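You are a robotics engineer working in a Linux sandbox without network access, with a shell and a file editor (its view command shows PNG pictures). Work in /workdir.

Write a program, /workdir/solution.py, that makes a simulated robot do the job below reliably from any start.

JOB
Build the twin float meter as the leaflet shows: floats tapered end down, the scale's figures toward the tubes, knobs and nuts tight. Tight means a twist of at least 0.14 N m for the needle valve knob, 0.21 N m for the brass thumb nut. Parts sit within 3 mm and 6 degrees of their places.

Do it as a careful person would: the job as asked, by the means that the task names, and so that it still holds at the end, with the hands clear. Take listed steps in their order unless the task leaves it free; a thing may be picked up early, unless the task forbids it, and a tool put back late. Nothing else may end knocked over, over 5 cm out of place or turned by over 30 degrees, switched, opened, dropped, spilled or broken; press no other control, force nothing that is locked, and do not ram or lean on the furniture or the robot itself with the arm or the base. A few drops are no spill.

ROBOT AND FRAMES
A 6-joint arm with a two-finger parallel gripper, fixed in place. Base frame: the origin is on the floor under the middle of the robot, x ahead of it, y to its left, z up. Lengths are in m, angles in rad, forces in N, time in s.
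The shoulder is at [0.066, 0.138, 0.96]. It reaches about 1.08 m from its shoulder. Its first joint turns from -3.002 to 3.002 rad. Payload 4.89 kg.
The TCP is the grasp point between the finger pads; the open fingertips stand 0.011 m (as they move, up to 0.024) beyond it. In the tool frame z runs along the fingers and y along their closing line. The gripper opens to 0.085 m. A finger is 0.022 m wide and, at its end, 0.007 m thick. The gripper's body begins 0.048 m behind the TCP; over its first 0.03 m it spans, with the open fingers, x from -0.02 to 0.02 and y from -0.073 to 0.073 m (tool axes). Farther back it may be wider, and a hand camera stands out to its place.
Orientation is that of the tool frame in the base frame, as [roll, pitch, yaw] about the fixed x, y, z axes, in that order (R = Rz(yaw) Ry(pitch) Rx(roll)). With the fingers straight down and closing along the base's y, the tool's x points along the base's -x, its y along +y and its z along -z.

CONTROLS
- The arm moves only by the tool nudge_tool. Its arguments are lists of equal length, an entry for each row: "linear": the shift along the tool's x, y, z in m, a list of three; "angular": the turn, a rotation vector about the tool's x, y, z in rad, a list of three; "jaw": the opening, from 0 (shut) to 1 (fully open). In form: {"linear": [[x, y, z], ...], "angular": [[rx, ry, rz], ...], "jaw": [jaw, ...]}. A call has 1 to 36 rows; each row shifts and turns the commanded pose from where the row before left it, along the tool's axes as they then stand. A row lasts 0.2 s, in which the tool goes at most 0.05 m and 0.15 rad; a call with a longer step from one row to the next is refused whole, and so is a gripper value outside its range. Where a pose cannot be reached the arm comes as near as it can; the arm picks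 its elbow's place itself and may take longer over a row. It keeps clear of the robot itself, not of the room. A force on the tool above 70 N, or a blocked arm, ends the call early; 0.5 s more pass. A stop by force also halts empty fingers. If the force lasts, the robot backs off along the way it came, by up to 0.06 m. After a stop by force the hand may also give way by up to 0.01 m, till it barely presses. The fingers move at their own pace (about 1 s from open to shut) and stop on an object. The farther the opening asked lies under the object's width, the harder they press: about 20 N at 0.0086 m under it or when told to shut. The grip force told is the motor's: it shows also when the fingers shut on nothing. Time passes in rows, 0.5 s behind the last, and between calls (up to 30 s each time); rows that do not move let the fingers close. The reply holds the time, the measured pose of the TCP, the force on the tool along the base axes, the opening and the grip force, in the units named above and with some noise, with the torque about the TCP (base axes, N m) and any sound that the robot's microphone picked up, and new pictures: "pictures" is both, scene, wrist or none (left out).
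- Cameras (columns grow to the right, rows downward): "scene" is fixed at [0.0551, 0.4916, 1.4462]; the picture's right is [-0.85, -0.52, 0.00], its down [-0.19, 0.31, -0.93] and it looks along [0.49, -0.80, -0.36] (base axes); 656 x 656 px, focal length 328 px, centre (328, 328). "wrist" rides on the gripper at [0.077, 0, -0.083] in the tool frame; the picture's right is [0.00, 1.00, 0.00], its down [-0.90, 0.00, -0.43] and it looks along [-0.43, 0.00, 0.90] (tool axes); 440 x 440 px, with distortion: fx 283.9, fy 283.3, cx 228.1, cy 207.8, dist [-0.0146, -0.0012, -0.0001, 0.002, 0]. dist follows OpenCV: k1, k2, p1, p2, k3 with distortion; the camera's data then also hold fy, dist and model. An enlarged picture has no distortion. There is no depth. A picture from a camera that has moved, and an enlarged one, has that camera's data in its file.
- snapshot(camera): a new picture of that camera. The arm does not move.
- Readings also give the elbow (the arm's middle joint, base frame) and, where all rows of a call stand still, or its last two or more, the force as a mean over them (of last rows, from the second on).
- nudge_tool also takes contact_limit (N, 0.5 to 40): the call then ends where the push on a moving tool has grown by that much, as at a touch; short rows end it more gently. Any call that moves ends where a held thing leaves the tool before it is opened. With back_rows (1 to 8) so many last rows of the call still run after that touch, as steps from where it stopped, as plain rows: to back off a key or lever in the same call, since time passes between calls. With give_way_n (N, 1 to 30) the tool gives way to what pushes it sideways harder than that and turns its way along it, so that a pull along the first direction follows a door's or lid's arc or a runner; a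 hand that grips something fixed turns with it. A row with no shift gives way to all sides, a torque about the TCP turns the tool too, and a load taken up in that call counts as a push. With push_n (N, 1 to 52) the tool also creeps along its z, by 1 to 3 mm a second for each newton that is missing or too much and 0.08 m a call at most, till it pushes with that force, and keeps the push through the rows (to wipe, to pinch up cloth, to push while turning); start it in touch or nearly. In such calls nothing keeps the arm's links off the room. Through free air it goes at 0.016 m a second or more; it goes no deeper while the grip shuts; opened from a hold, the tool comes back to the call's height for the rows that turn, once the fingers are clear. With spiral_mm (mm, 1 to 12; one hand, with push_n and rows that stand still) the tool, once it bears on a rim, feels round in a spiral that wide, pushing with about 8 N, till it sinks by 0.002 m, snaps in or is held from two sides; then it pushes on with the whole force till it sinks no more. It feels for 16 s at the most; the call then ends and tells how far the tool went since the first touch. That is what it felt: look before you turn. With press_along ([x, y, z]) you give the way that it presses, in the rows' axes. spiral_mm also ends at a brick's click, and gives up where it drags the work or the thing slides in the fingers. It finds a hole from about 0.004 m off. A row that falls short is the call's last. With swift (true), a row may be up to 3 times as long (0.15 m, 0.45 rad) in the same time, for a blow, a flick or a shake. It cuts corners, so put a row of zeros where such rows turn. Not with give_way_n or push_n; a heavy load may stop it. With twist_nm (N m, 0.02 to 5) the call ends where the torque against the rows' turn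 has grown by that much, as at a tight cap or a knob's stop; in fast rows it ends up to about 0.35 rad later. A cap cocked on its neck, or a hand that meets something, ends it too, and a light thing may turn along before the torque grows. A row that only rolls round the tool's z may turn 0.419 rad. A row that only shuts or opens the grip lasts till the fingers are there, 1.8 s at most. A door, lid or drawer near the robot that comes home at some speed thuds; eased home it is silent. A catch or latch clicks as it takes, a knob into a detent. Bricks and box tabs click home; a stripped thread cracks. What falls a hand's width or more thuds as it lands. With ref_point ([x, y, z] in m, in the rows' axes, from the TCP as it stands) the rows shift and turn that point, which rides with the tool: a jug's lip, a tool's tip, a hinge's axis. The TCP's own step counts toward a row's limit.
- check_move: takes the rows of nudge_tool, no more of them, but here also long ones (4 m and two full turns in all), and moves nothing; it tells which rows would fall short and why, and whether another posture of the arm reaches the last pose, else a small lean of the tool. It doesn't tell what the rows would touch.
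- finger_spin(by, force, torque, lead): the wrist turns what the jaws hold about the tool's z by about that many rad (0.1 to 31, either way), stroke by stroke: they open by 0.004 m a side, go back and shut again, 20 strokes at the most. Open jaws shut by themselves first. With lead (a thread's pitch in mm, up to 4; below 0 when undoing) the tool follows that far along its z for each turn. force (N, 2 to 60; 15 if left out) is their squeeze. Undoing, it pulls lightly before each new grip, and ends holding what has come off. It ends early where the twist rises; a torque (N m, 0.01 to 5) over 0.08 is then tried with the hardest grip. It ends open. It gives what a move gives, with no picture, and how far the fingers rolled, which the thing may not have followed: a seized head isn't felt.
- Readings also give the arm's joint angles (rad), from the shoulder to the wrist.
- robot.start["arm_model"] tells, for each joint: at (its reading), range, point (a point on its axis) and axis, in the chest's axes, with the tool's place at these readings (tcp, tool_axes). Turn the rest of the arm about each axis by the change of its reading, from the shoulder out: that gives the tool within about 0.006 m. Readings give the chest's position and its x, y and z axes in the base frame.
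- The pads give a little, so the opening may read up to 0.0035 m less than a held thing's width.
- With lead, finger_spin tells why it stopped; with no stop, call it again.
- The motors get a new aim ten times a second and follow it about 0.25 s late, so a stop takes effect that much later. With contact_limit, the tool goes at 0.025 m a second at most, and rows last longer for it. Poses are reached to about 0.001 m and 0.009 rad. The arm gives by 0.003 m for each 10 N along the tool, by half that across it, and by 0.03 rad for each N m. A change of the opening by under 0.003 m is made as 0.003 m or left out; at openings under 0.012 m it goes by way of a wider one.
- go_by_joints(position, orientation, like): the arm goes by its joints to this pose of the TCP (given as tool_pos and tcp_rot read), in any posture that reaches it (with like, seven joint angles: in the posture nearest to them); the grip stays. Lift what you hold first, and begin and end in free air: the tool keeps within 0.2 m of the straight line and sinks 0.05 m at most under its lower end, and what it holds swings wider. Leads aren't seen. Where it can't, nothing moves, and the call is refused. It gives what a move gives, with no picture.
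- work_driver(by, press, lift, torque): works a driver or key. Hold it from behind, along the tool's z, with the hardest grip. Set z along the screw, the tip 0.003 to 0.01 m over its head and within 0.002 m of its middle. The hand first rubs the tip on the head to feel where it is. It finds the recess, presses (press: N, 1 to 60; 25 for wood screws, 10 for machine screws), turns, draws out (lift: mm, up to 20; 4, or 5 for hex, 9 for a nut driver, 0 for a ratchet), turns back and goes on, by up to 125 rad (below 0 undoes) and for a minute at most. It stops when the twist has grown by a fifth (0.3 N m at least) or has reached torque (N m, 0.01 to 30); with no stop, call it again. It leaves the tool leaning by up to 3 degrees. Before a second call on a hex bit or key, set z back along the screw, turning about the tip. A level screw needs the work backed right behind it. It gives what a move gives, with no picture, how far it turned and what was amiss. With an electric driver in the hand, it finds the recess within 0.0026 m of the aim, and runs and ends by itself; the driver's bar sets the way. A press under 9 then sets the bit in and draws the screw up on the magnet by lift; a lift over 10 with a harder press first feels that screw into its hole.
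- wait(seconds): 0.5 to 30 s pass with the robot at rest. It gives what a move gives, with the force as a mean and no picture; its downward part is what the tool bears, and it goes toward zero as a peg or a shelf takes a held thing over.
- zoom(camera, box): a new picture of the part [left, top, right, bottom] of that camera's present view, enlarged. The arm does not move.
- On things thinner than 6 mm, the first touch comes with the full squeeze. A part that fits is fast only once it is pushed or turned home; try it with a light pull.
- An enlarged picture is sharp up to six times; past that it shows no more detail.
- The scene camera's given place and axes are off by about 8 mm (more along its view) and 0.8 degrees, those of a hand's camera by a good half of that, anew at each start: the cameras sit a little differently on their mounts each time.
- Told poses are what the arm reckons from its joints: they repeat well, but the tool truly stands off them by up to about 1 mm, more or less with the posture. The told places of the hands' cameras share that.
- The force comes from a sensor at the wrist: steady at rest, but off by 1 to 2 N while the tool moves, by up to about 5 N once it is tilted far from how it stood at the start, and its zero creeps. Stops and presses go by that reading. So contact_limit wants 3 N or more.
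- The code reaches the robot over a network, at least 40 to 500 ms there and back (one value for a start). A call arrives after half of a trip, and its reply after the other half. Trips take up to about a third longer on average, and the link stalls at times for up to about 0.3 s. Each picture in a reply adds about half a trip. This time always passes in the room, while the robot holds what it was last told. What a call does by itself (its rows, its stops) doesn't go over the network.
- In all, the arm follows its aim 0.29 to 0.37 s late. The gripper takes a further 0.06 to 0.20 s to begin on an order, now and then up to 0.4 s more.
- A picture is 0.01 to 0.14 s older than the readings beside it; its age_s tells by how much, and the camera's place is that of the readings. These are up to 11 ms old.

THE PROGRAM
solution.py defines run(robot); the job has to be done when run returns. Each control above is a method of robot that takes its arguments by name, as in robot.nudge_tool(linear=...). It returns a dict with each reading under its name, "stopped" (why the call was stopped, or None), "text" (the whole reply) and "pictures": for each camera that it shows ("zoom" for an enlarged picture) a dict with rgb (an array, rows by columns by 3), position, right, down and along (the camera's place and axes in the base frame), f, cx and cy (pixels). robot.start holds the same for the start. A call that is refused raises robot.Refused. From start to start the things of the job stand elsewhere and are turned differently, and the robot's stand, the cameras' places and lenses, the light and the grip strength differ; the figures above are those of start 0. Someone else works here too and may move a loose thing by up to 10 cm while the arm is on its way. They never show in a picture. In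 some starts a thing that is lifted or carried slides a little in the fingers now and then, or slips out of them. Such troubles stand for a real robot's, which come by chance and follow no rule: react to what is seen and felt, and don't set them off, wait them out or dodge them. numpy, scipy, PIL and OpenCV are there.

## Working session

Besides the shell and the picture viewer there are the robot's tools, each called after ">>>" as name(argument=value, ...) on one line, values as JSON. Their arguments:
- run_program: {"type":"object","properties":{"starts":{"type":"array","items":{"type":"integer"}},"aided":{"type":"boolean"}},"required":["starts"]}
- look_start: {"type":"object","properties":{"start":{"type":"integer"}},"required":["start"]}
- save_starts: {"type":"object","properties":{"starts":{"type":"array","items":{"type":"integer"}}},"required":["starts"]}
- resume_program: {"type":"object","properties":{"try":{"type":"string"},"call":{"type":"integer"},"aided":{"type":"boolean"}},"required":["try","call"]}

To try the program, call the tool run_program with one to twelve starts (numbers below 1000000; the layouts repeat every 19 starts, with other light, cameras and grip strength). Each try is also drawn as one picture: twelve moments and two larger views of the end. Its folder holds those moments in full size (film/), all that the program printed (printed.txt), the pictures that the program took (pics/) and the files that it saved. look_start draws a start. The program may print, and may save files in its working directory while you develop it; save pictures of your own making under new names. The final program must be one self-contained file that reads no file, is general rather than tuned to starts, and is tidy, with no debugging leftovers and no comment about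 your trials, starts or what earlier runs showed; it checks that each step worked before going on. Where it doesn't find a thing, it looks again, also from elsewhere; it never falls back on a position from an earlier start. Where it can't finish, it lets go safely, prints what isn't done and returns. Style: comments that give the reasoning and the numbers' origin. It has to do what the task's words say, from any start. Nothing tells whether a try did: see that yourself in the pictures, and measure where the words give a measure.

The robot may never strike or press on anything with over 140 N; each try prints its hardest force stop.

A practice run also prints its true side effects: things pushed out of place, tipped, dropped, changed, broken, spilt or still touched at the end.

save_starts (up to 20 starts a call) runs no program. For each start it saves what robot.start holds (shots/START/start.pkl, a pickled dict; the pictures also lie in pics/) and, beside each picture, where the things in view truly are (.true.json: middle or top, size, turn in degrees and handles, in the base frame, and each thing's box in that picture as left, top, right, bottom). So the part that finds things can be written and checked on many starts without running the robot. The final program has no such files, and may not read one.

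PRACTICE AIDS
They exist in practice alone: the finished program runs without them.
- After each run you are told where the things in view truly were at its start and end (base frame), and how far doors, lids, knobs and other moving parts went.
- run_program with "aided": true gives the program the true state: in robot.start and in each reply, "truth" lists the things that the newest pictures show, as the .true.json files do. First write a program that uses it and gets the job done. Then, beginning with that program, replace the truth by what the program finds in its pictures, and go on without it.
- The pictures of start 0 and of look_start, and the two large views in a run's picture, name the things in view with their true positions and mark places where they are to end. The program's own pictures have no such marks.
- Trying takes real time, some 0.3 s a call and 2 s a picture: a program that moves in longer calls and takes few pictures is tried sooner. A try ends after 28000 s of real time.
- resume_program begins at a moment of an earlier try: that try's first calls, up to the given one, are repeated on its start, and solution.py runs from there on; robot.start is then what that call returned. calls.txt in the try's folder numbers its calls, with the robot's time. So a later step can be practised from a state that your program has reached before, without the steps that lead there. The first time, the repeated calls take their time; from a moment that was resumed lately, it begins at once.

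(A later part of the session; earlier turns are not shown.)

>>> run_program(starts=[1016,1017,1018,1020,1021,1022])

```text
start 1016: the program ran to its end; ended at 1792 s after 658 calls; force stops 0; side effects: none; picture: runs/024_start1016/film.png
truly, at the start (base frame, m): wide tube bush middle [0.82, -0.174, 0.753], turned -136.0 degrees; wide sight tube middle [0.916, -0.286, 0.79], turned 70.0 degrees; wide float middle [0.812, -0.345, 0.755], turned -108.0 degrees; wide float stop middle [0.842, -0.117, 0.754], turned -40.0 degrees; narrow tube bush middle [0.889, -0.071, 0.749], turned -169.0 degrees; narrow sight tube middle [0.836, -0.273, 0.794], turned -135.0 degrees; narrow float stop middle [0.757, -0.236, 0.754], turned 178.0 degrees; scale plate middle [0.503, -0.614, 0.796], turned -136.0 degrees; splash guard middle [0.464, -0.574, 0.796], turned -136.0 degrees; head block middle [0.418, -0.527, 0.752], turned -136.0 degrees; needle valve knob middle [0.557, -0.5, 0.759], turned 78.0 degrees; brass thumb nut middle [0.455, -0.359, 0.748], turned -21.0 degrees; needle valve knob middle [0.408, -0.671, 0.759], turned -78.0 degrees; brass thumb nut middle [0.366, -0.441, 0.752], turned 39.0 degrees; frame parts tray middle [0.431, -0.54, 0.75], turned -136.0 degrees; float meter base middle [0.668, -0.407, 0.832], turned -135.0 degrees
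truly, at the end (base frame, m): wide tube bush middle [0.689, -0.397, 0.781], turned 132.0 degrees; wide sight tube middle [0.689, -0.397, 0.83], turned -29.0 degrees; wide float middle [0.69, -0.397, 0.791], turned -77.0 degrees; wide float stop middle [0.69, -0.396, 0.882], turned 4.0 degrees; narrow tube bush middle [0.658, -0.427, 0.781], turned -38.0 degrees; narrow sight tube middle [0.658, -0.427, 0.83], turned 127.0 degrees; narrow float middle [0.658, -0.427, 0.791], turned -133.0 degrees; narrow float stop middle [0.658, -0.428, 0.882], turned 96.0 degrees; scale plate middle [0.692, -0.431, 0.816], turned -135.0 degrees; splash guard middle [0.654, -0.394, 0.816], turned -135.0 degrees; head block middle [0.673, -0.412, 0.9], turned 46.0 degrees; needle valve knob middle [0.659, -0.351, 0.796], turned 179.0 degrees; brass thumb nut middle [0.711, -0.374, 0.916], turned -35.0 degrees; needle valve knob middle [0.612, -0.399, 0.796], turned 4.0 degrees; brass thumb nut middle [0.635, -0.45, 0.915], turned -118.0 degrees; tube parts tray middle [0.805, -0.185, 0.748], turned -135.0 degrees
needle valve knob: it isn't where it was seen
needle valve knob: tight, at 0.22 N m
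needle valve knob: in place
needle valve knob: tight, at 0.20 N m
needle valve knob: in place
wide tube bush: in place
narrow tube bush: in place
wide sight tube: in place
narrow sight tube: in place
wide float: in place
narrow float: in place
wide float stop: in place
narrow float stop: in place
scale plate: in place
splash guard: in place
head block: in place
brass thumb nut: in place
brass thumb nut: in place
brass thumb nut: tight, at 0.29 N m
brass thumb nut: tight, at 0.29 N m
brass thumb nut: tight, at 0.23 N m
The meter is built.

start 1017: the program ran to its end; ended at 1888 s after 674 calls; force stops 0; side effects: none; picture: runs/024_start1017/film.png
truly, at the start (base frame, m): wide tube bush middle [0.65, -0.091, 0.753], turned -177.0 degrees; wide sight tube middle [0.762, -0.269, 0.794], turned -171.0 degrees; wide float middle [0.692, -0.148, 0.755], turned -137.0 degrees; wide float stop middle [0.928, -0.202, 0.75], turned 120.0 degrees; narrow tube bush middle [0.769, -0.189, 0.753], turned -151.0 degrees; narrow sight tube middle [0.792, -0.227, 0.794], turned -128.0 degrees; narrow float middle [0.618, -0.152, 0.75], turned 65.0 degrees; narrow float stop middle [0.809, -0.075, 0.754], turned -59.0 degrees; scale plate middle [0.455, -0.65, 0.796], turned -139.0 degrees; splash guard middle [0.418, -0.607, 0.796], turned -139.0 degrees; head block middle [0.342, -0.549, 0.752], turned 164.0 degrees; needle valve knob middle [0.25, -0.622, 0.755], turned 19.0 degrees; brass thumb nut middle [0.255, -0.471, 0.748], turned -135.0 degrees; needle valve knob middle [0.309, -0.651, 0.759], turned 38.0 degrees; brass thumb nut middle [0.388, -0.429, 0.751], turned 104.0 degrees; tube parts tray middle [0.75, -0.144, 0.748], turned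 -128.0 degrees
truly, at the end (base frame, m): wide tube bush middle [0.619, -0.396, 0.781], turned -143.0 degrees; wide sight tube middle [0.619, -0.396, 0.83], turned 64.0 degrees; wide float middle [0.62, -0.395, 0.791], turned 147.0 degrees; wide float stop middle [0.62, -0.395, 0.882], turned 30.0 degrees; narrow tube bush middle [0.587, -0.427, 0.781], turned 116.0 degrees; narrow sight tube middle [0.588, -0.427, 0.83], turned -64.0 degrees; narrow float middle [0.587, -0.428, 0.791], turned 35.0 degrees; narrow float stop middle [0.587, -0.428, 0.882], turned 144.0 degrees; scale plate middle [0.621, -0.431, 0.816], turned -135.0 degrees; splash guard middle [0.584, -0.394, 0.816], turned -135.0 degrees; head block middle [0.603, -0.412, 0.9], turned 45.0 degrees; needle valve knob middle [0.541, -0.398, 0.796], turned 76.0 degrees; brass thumb nut middle [0.564, -0.45, 0.915], turned 63.0 degrees; needle valve knob middle [0.589, -0.35, 0.796], turned 46.0 degrees; brass thumb nut middle [0.641, -0.374, 0.916], turned -166.0 degrees; tube parts tray middle [0.75, -0.144, 0.748], turned -128.0 degrees
needle valve knob: tight, at 0.29 N m
needle valve knob: in place
needle valve knob: tight, at 0.19 N m
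needle valve knob: in place
wide tube bush: in place
narrow tube bush: in place
wide sight tube: in place
narrow sight tube: in place
wide float: in place
narrow float: in place
wide float stop: in place
narrow float stop: in place
scale plate: in place
splash guard: in place
head block: in place
brass thumb nut: in place
brass thumb nut: in place
brass thumb nut: tight, at 0.23 N m
brass thumb nut: tight, at 0.23 N m
brass thumb nut: tight, at 0.23 N m
The meter is built.

start 1018: the program ran to its end; ended at 1892 s after 695 calls; force stops 0; side effects: none; picture: runs/024_start1018/film.png
truly, at the start (base frame, m): wide tube bush middle [0.688, -0.165, 0.753], turned -119.0 degrees; wide sight tube middle [0.734, -0.12, 0.794], turned 122.0 degrees; wide float middle [0.693, -0.277, 0.755], turned 49.0 degrees; wide float stop middle [0.883, -0.2, 0.75], turned -58.0 degrees; narrow tube bush middle [0.786, -0.213, 0.753], turned -30.0 degrees; narrow sight tube middle [0.771, -0.344, 0.794], turned -135.0 degrees; narrow float middle [0.797, -0.261, 0.75], turned -108.0 degrees; narrow float stop middle [0.634, -0.346, 0.75], turned -77.0 degrees; scale plate middle [0.456, -0.71, 0.796], turned -138.0 degrees; splash guard middle [0.419, -0.668, 0.796], turned -138.0 degrees; head block middle [0.338, -0.633, 0.752], turned 40.0 degrees; needle valve knob middle [0.517, -0.657, 0.759], turned -145.0 degrees; brass thumb nut middle [0.297, -0.742, 0.748], turned 59.0 degrees; needle valve knob middle [0.464, -0.549, 0.759], turned -63.0 degrees; brass thumb nut middle [0.514, -0.565, 0.748], turned 67.0 degrees; frame parts tray middle [0.387, -0.632, 0.75], turned -138.0 degrees
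truly, at the end (base frame, m): wide tube bush middle [0.619, -0.467, 0.781], turned -125.0 degrees; wide sight tube middle [0.619, -0.466, 0.83], turned 22.0 degrees; wide float middle [0.619, -0.466, 0.791], turned -43.0 degrees; wide float stop middle [0.618, -0.467, 0.882], turned 151.0 degrees; narrow tube bush middle [0.587, -0.497, 0.781], turned -104.0 degrees; narrow sight tube middle [0.588, -0.497, 0.83], turned -86.0 degrees; narrow float middle [0.588, -0.496, 0.791], turned -44.0 degrees; narrow float stop middle [0.588, -0.498, 0.882], turned 117.0 degrees; scale plate middle [0.621, -0.501, 0.816], turned -135.0 degrees; splash guard middle [0.584, -0.464, 0.816], turned -135.0 degrees; head block middle [0.602, -0.483, 0.9], turned 45.0 degrees; needle valve knob middle [0.541, -0.469, 0.796], turned -28.0 degrees; brass thumb nut middle [0.565, -0.521, 0.915], turned 139.0 degrees; needle valve knob middle [0.59, -0.421, 0.796], turned -66.0 degrees; brass thumb nut middle [0.641, -0.444, 0.915], turned -80.0 degrees; tube parts tray middle [0.74, -0.257, 0.748], turned -135.0 degrees
needle valve knob: tight, at 0.23 N m
needle valve knob: in place
needle valve knob: tight, at 0.27 N m
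needle valve knob: in place
wide tube bush: in place
narrow tube bush: in place
wide sight tube: in place
narrow sight tube: the arm was stopped on its way: stopped in row 15: the held thing left the tool; the commanded pose is now the measured one
narrow sight tube: in place
wide float: in place
narrow float: in place
wide float stop: in place
narrow float stop: in place
scale plate: in place
splash guard: in place
head block: in place
brass thumb nut: in place
brass thumb nut: in place
brass thumb nut: tight, at 0.32 N m
brass thumb nut: tight, at 0.31 N m
brass thumb nut: tight, at 0.27 N m
The meter is built.

start 1020: the program ran to its end; ended at 1933 s after 635 calls; force stops 0; side effects: none; picture: runs/024_start1020/film.png
truly, at the start (base frame, m): wide tube bush middle [0.749, -0.28, 0.753], turned 145.0 degrees; wide sight tube middle [0.797, -0.187, 0.794], turned 0.0 degrees; wide float middle [0.867, -0.156, 0.755], turned -4.0 degrees; wide float stop middle [0.741, -0.375, 0.754], turned 110.0 degrees; narrow tube bush middle [0.95, -0.209, 0.749], turned 42.0 degrees; narrow sight tube middle [0.788, -0.313, 0.794], turned -147.0 degrees; narrow float middle [0.835, -0.111, 0.755], turned -155.0 degrees; narrow float stop middle [0.652, -0.222, 0.754], turned 137.0 degrees; scale plate middle [0.496, -0.688, 0.796], turned -135.0 degrees; splash guard middle [0.456, -0.648, 0.796], turned -135.0 degrees; head block middle [0.437, -0.586, 0.752], turned -160.0 degrees; needle valve knob middle [0.217, -0.58, 0.755], turned -22.0 degrees; brass thumb nut middle [0.434, -0.759, 0.751], turned 23.0 degrees; needle valve knob middle [0.358, -0.486, 0.755], turned -52.0 degrees; brass thumb nut middle [0.558, -0.616, 0.751],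 turned 113.0 degrees; frame parts tray middle [0.422, -0.614, 0.75], turned -135.0 degrees
truly, at the end (base frame, m): wide tube bush middle [0.654, -0.432, 0.781], turned 90.0 degrees; wide sight tube middle [0.654, -0.431, 0.83], turned -102.0 degrees; wide float middle [0.654, -0.432, 0.791], turned -103.0 degrees; wide float stop middle [0.654, -0.431, 0.882], turned 8.0 degrees; narrow tube bush middle [0.623, -0.463, 0.781], turned -17.0 degrees; narrow sight tube middle [0.623, -0.462, 0.83], turned 124.0 degrees; narrow float middle [0.623, -0.461, 0.791], turned 117.0 degrees; narrow float stop middle [0.622, -0.463, 0.882], turned -19.0 degrees; scale plate middle [0.657, -0.466, 0.816], turned -135.0 degrees; splash guard middle [0.62, -0.429, 0.816], turned -135.0 degrees; head block middle [0.638, -0.447, 0.9], turned 45.0 degrees; needle valve knob middle [0.577, -0.434, 0.796], turned 31.0 degrees; brass thumb nut middle [0.6, -0.485, 0.915], turned 16.0 degrees; needle valve knob middle [0.625, -0.386, 0.796], turned -40.0 degrees; brass thumb nut middle [0.676, -0.409, 0.915], turned 143.0 degrees; float meter base middle [0.633, -0.441, 0.832], turned -135.0 degrees
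needle valve knob: tight, at 0.19 N m
needle valve knob: in place
needle valve knob: tight, at 0.49 N m
needle valve knob: in place
wide tube bush: in place
narrow tube bush: the arm was stopped on its way: stopped in row 11: the held thing left the tool; the commanded pose is now the measured one
narrow tube bush: in place
wide sight tube: in place
narrow sight tube: in place
wide float: in place
narrow float: in place
wide float stop: in place
narrow float stop: in place
scale plate: in place
splash guard: in place
head block: in place
brass thumb nut: the arm was stopped on its way: stopped in row 7: the held thing left the tool; the commanded pose is now the measured one
brass thumb nut: in place
brass thumb nut: in place
brass thumb nut: tight, at 0.42 N m
brass thumb nut: tight, at 0.36 N m
brass thumb nut: tight, at 0.48 N m
The meter is built.

start 1021: the program ran to its end; ended at 2906 s after 1162 calls; force stops 0; side effects: pressed on build bench with the arm or base; picture: runs/024_start1021/film.png
truly, at the start (base frame, m): wide tube bush middle [0.812, -0.118, 0.753], turned -102.0 degrees; wide sight tube middle [0.805, -0.2, 0.794], turned -12.0 degrees; wide float stop middle [0.863, -0.267, 0.754], turned 156.0 degrees; narrow tube bush middle [0.991, -0.115, 0.753], turned -107.0 degrees; narrow sight tube middle [0.875, -0.207, 0.794], turned -132.0 degrees; narrow float middle [0.751, -0.155, 0.755], turned -13.0 degrees; narrow float stop middle [0.714, -0.012, 0.75], turned 70.0 degrees; scale plate middle [0.527, -0.578, 0.796], turned -140.0 degrees; splash guard middle [0.491, -0.536, 0.796], turned -140.0 degrees; head block middle [0.47, -0.454, 0.752], turned -141.0 degrees; needle valve knob middle [0.489, -0.323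, 0.755], turned -31.0 degrees; brass thumb nut middle [0.404, -0.394, 0.752], turned 137.0 degrees; float meter base middle [0.668, -0.336, 0.832], turned -135.0 degrees; frame parts tray middle [0.46, -0.499, 0.75], turned -140.0 degrees; float meter leaflet middle [0.806, -0.569, 0.873], turned -135.0 degrees; tube parts tray middle [0.84, -0.121, 0.748], turned -132.0 degrees
truly, at the end (base frame, m): wide tube bush middle [0.781, -0.26, 0.749], turned 126.0 degrees; wide sight tube middle [0.794, -0.403, 0.753], turned -22.0 degrees; wide float middle [0.768, -0.459, 0.749], turned -44.0 degrees; wide float stop middle [0.631, -0.482, 0.755], turned 49.0 degrees; narrow tube bush middle [0.693, -0.423, 0.753], turned 34.0 degrees; narrow sight tube middle [0.744, -0.418, 0.75], turned -4.0 degrees; narrow float middle [0.744, -0.423, 0.748], turned -6.0 degrees; scale plate middle [0.692, -0.36, 0.816], turned 45.0 degrees; splash guard middle [0.655, -0.323, 0.816], turned -135.0 degrees; head block middle [0.673, -0.342, 0.788], turned 45.0 degrees; needle valve knob middle [0.66, -0.28, 0.796], turned -75.0 degrees; brass thumb nut middle [0.404, -0.394, 0.752], turned 137.0 degrees; needle valve knob middle [0.612, -0.328, 0.796], turned 178.0 degrees; brass thumb nut middle [0.468, -0.63, 0.751], turned -147.0 degrees; tube parts tray middle [0.84, -0.121, 0.748], turned -132.0 degrees; float meter base middle [0.668, -0.336, 0.832], turned -135.0 degrees
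needle valve knob: tight, at 0.19 N m
needle valve knob: in place
needle valve knob: tight, at 0.21 N m
needle valve knob: in place
wide tube bush: in place
narrow tube bush: in place
wide sight tube: in place
narrow sight tube: in place
wide float: in place
narrow float: in place
wide float stop: in place
narrow float stop: in place
scale plate: the arm was stopped on its way: stopped in row 16: the held thing left the tool; the commanded pose is now the measured one
scale plate: the arm was stopped on its way: stopped in row 6: the held thing left the tool; the commanded pose is now the measured one
scale plate: the arm was stopped on its way: stopped in row 6: the held thing left the tool; the commanded pose is now the measured one
scale plate: in place
splash guard: in place
head block: it isn't seen in its place
head block: there is no room to take it
head block: there is no room to take it
head block: there is no room to take it
head block: there is no room to take it
head block: there is no room to take it
head block: there is no room to take it
head block: there is no room to take it
head block: there is no room to take it
head block: there is no room to take it
head block: there is no room to take it
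head block: there is no room to take it
Stopped: there is no room to take it.
Not done: head block, brass thumb nut, brass thumb nut, tightening the nuts

start 1022: the program ran to its end; ended at 1771 s after 677 calls; force stops 0; side effects: none; picture: runs/024_start1022/film.png
truly, at the start (base frame, m): wide tube bush middle [0.786, -0.258, 0.753], turned 22.0 degrees; wide sight tube middle [0.884, -0.19, 0.794], turned -31.0 degrees; wide float middle [0.928, -0.273, 0.751], turned -159.0 degrees; wide float stop middle [0.861, -0.292, 0.754], turned 42.0 degrees; narrow tube bush middle [0.713, -0.311, 0.753], turned -41.0 degrees; narrow sight tube middle [0.807, -0.309, 0.794], turned -135.0 degrees; narrow float middle [0.754, -0.324, 0.755], turned 67.0 degrees; narrow float stop middle [0.829, -0.076, 0.75], turned -168.0 degrees; scale plate middle [0.504, -0.658, 0.796], turned -129.0 degrees; splash guard middle [0.46, -0.622, 0.796], turned -129.0 degrees; head block middle [0.343, -0.578, 0.752], turned 86.0 degrees; needle valve knob middle [0.368, -0.475, 0.759], turned -44.0 degrees; brass thumb nut middle [0.301, -0.666, 0.75], turned -154.0 degrees; needle valve knob middle [0.417, -0.742, 0.759], turned -156.0 degrees; brass thumb nut middle [0.376, -0.69, 0.751], turned 21.0 degrees; float meter base middle [0.633, -0.442, 0.832], turned -135.0 degrees
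truly, at the end (base frame, m): wide tube bush middle [0.654, -0.433, 0.781], turned -70.0 degrees; wide sight tube middle [0.654, -0.433, 0.83], turned -127.0 degrees; wide float middle [0.654, -0.433, 0.791], turned 141.0 degrees; wide float stop middle [0.654, -0.432, 0.882], turned 102.0 degrees; narrow tube bush middle [0.623, -0.463, 0.781], turned 13.0 degrees; narrow sight tube middle [0.623, -0.463, 0.83], turned 133.0 degrees; narrow float middle [0.624, -0.463, 0.791], turned -38.0 degrees; narrow float stop middle [0.623, -0.463, 0.882], turned 19.0 degrees; scale plate middle [0.656, -0.466, 0.816], turned -135.0 degrees; splash guard middle [0.619, -0.429, 0.816], turned -135.0 degrees; head block middle [0.638, -0.448, 0.9], turned 45.0 degrees; needle valve knob middle [0.625, -0.386, 0.796], turned -28.0 degrees; brass thumb nut middle [0.6, -0.486, 0.915], turned -64.0 degrees; needle valve knob middle [0.577, -0.434, 0.796], turned -119.0 degrees; brass thumb nut middle [0.676, -0.409, 0.915], turned 39.0 degrees; tube parts tray middle [0.776, -0.221, 0.748], turned -135.0 degrees
needle valve knob: tight, at 0.21 N m
needle valve knob: in place
needle valve knob: tight, at 0.22 N m
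needle valve knob: in place
wide tube bush: it isn't where it was seen
wide tube bush: in place
narrow tube bush: in place
wide sight tube: in place
narrow sight tube: in place
wide float: in place
narrow float: in place
wide float stop: in place
narrow float stop: in place
scale plate: in place
splash guard: in place
head block: in place
brass thumb nut: in place
brass thumb nut: in place
brass thumb nut: tight, at 0.25 N m
brass thumb nut: tight, at 0.35 N m
brass thumb nut: tight, at 0.31 N m
The meter is built.
```

```bash
cd /workdir; grep -nE "TROUBLE|TIGHT|BEARS|DONE|STOPPED|SHORT|no slot|touch (above|down)|shove|Traceback" runs/024_start1021/log.txt | cut -c1-250; wc -l runs/024_start1021/log.txt
```

```text
81:   531  164 TIGHT needle valve knob 0.19
132:   824  230 TIGHT needle valve knob 0.21
227:  1170  394 STOPPED stopped in row 16: the held thing left the tool; the commanded pose is now the measured one
228:  1170  394 TROUBLE the arm was stopped on its way: stopped in row 16: the held thing left the tool; the commanded pose is now the measured one ['heard: thud']
234:  1216  411 touch down False [0.2, 0.8, -3.2] 1.9 [-0.2  0.   1.2]
271:  1381  474 touch down False [-0.3, -0.5, -3.5] 2.0 [ 1.8 -0.5 -0.1]
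298:  1508  522 touch down True [0.0, -0.4, -3.4] 2.0 [ 1.5 -0.4  2.5]
324:  1613  567 touch down True [0.4, -0.2, -3.4] 2.0 [ 1.1 -0.2  3. ]
334:  1663  590 touch down True [-0.5, -0.5, -3.4] 2.0 [ 1.9 -0.7  2.5]
358:  1744  624 STOPPED stopped in row 6: the held thing left the tool; the commanded pose is now the measured one
359:  1744  624 TROUBLE the arm was stopped on its way: stopped in row 6: the held thing left the tool; the commanded pose is now the measured one ['heard: thud, thud']
364:  1786  639 touch down False [0.0, 0.1, -3.7] 2.0 [ 0.  -0.5  0.3]
375:  1848  665 touch down False [0.4, -0.6, -3.4] 2.0 [ 1.2 -0.9  0. ]
385:  1904  688 touch down False [-0.5, -0.4, -3.7] 2.0 [ 0.9 -0.4  0.5]
435:  2094  768 touch down False [-0.1, -0.4, -3.5] 2.0 [ 1.5 -0.4  0.7]
444:  2136  783 TROUBLE the arm was stopped on its way: stopped in row 6: the held thing left the tool; the commanded pose is now the measured one []
470:  2243  829 touch above the rim 8.6
493:  2344  871 TROUBLE it isn't seen in its place []
499:  2379  888 TROUBLE there is no room to take it []
504:  2413  901 TROUBLE there is no room to take it []
509:  2440  914 TROUBLE there is no room to take it []
514:  2468  927 TROUBLE there is no room to take it []
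526:  2572  986 TROUBLE there is no room to take it []
538:  2668 1045 TROUBLE there is no room to take it []
543:  2696 1058 TROUBLE there is no room to take it []
555:  2803 1117 TROUBLE there is no room to take it []
560:  2829 1130 TROUBLE there is no room to take it []
565:  2857 1143 TROUBLE there is no room to take it []
570:  2889 1156 TROUBLE there is no room to take it []
571:  2897 1158 DONE 12 cpu 360
571 runs/024_start1021/log.txt
```

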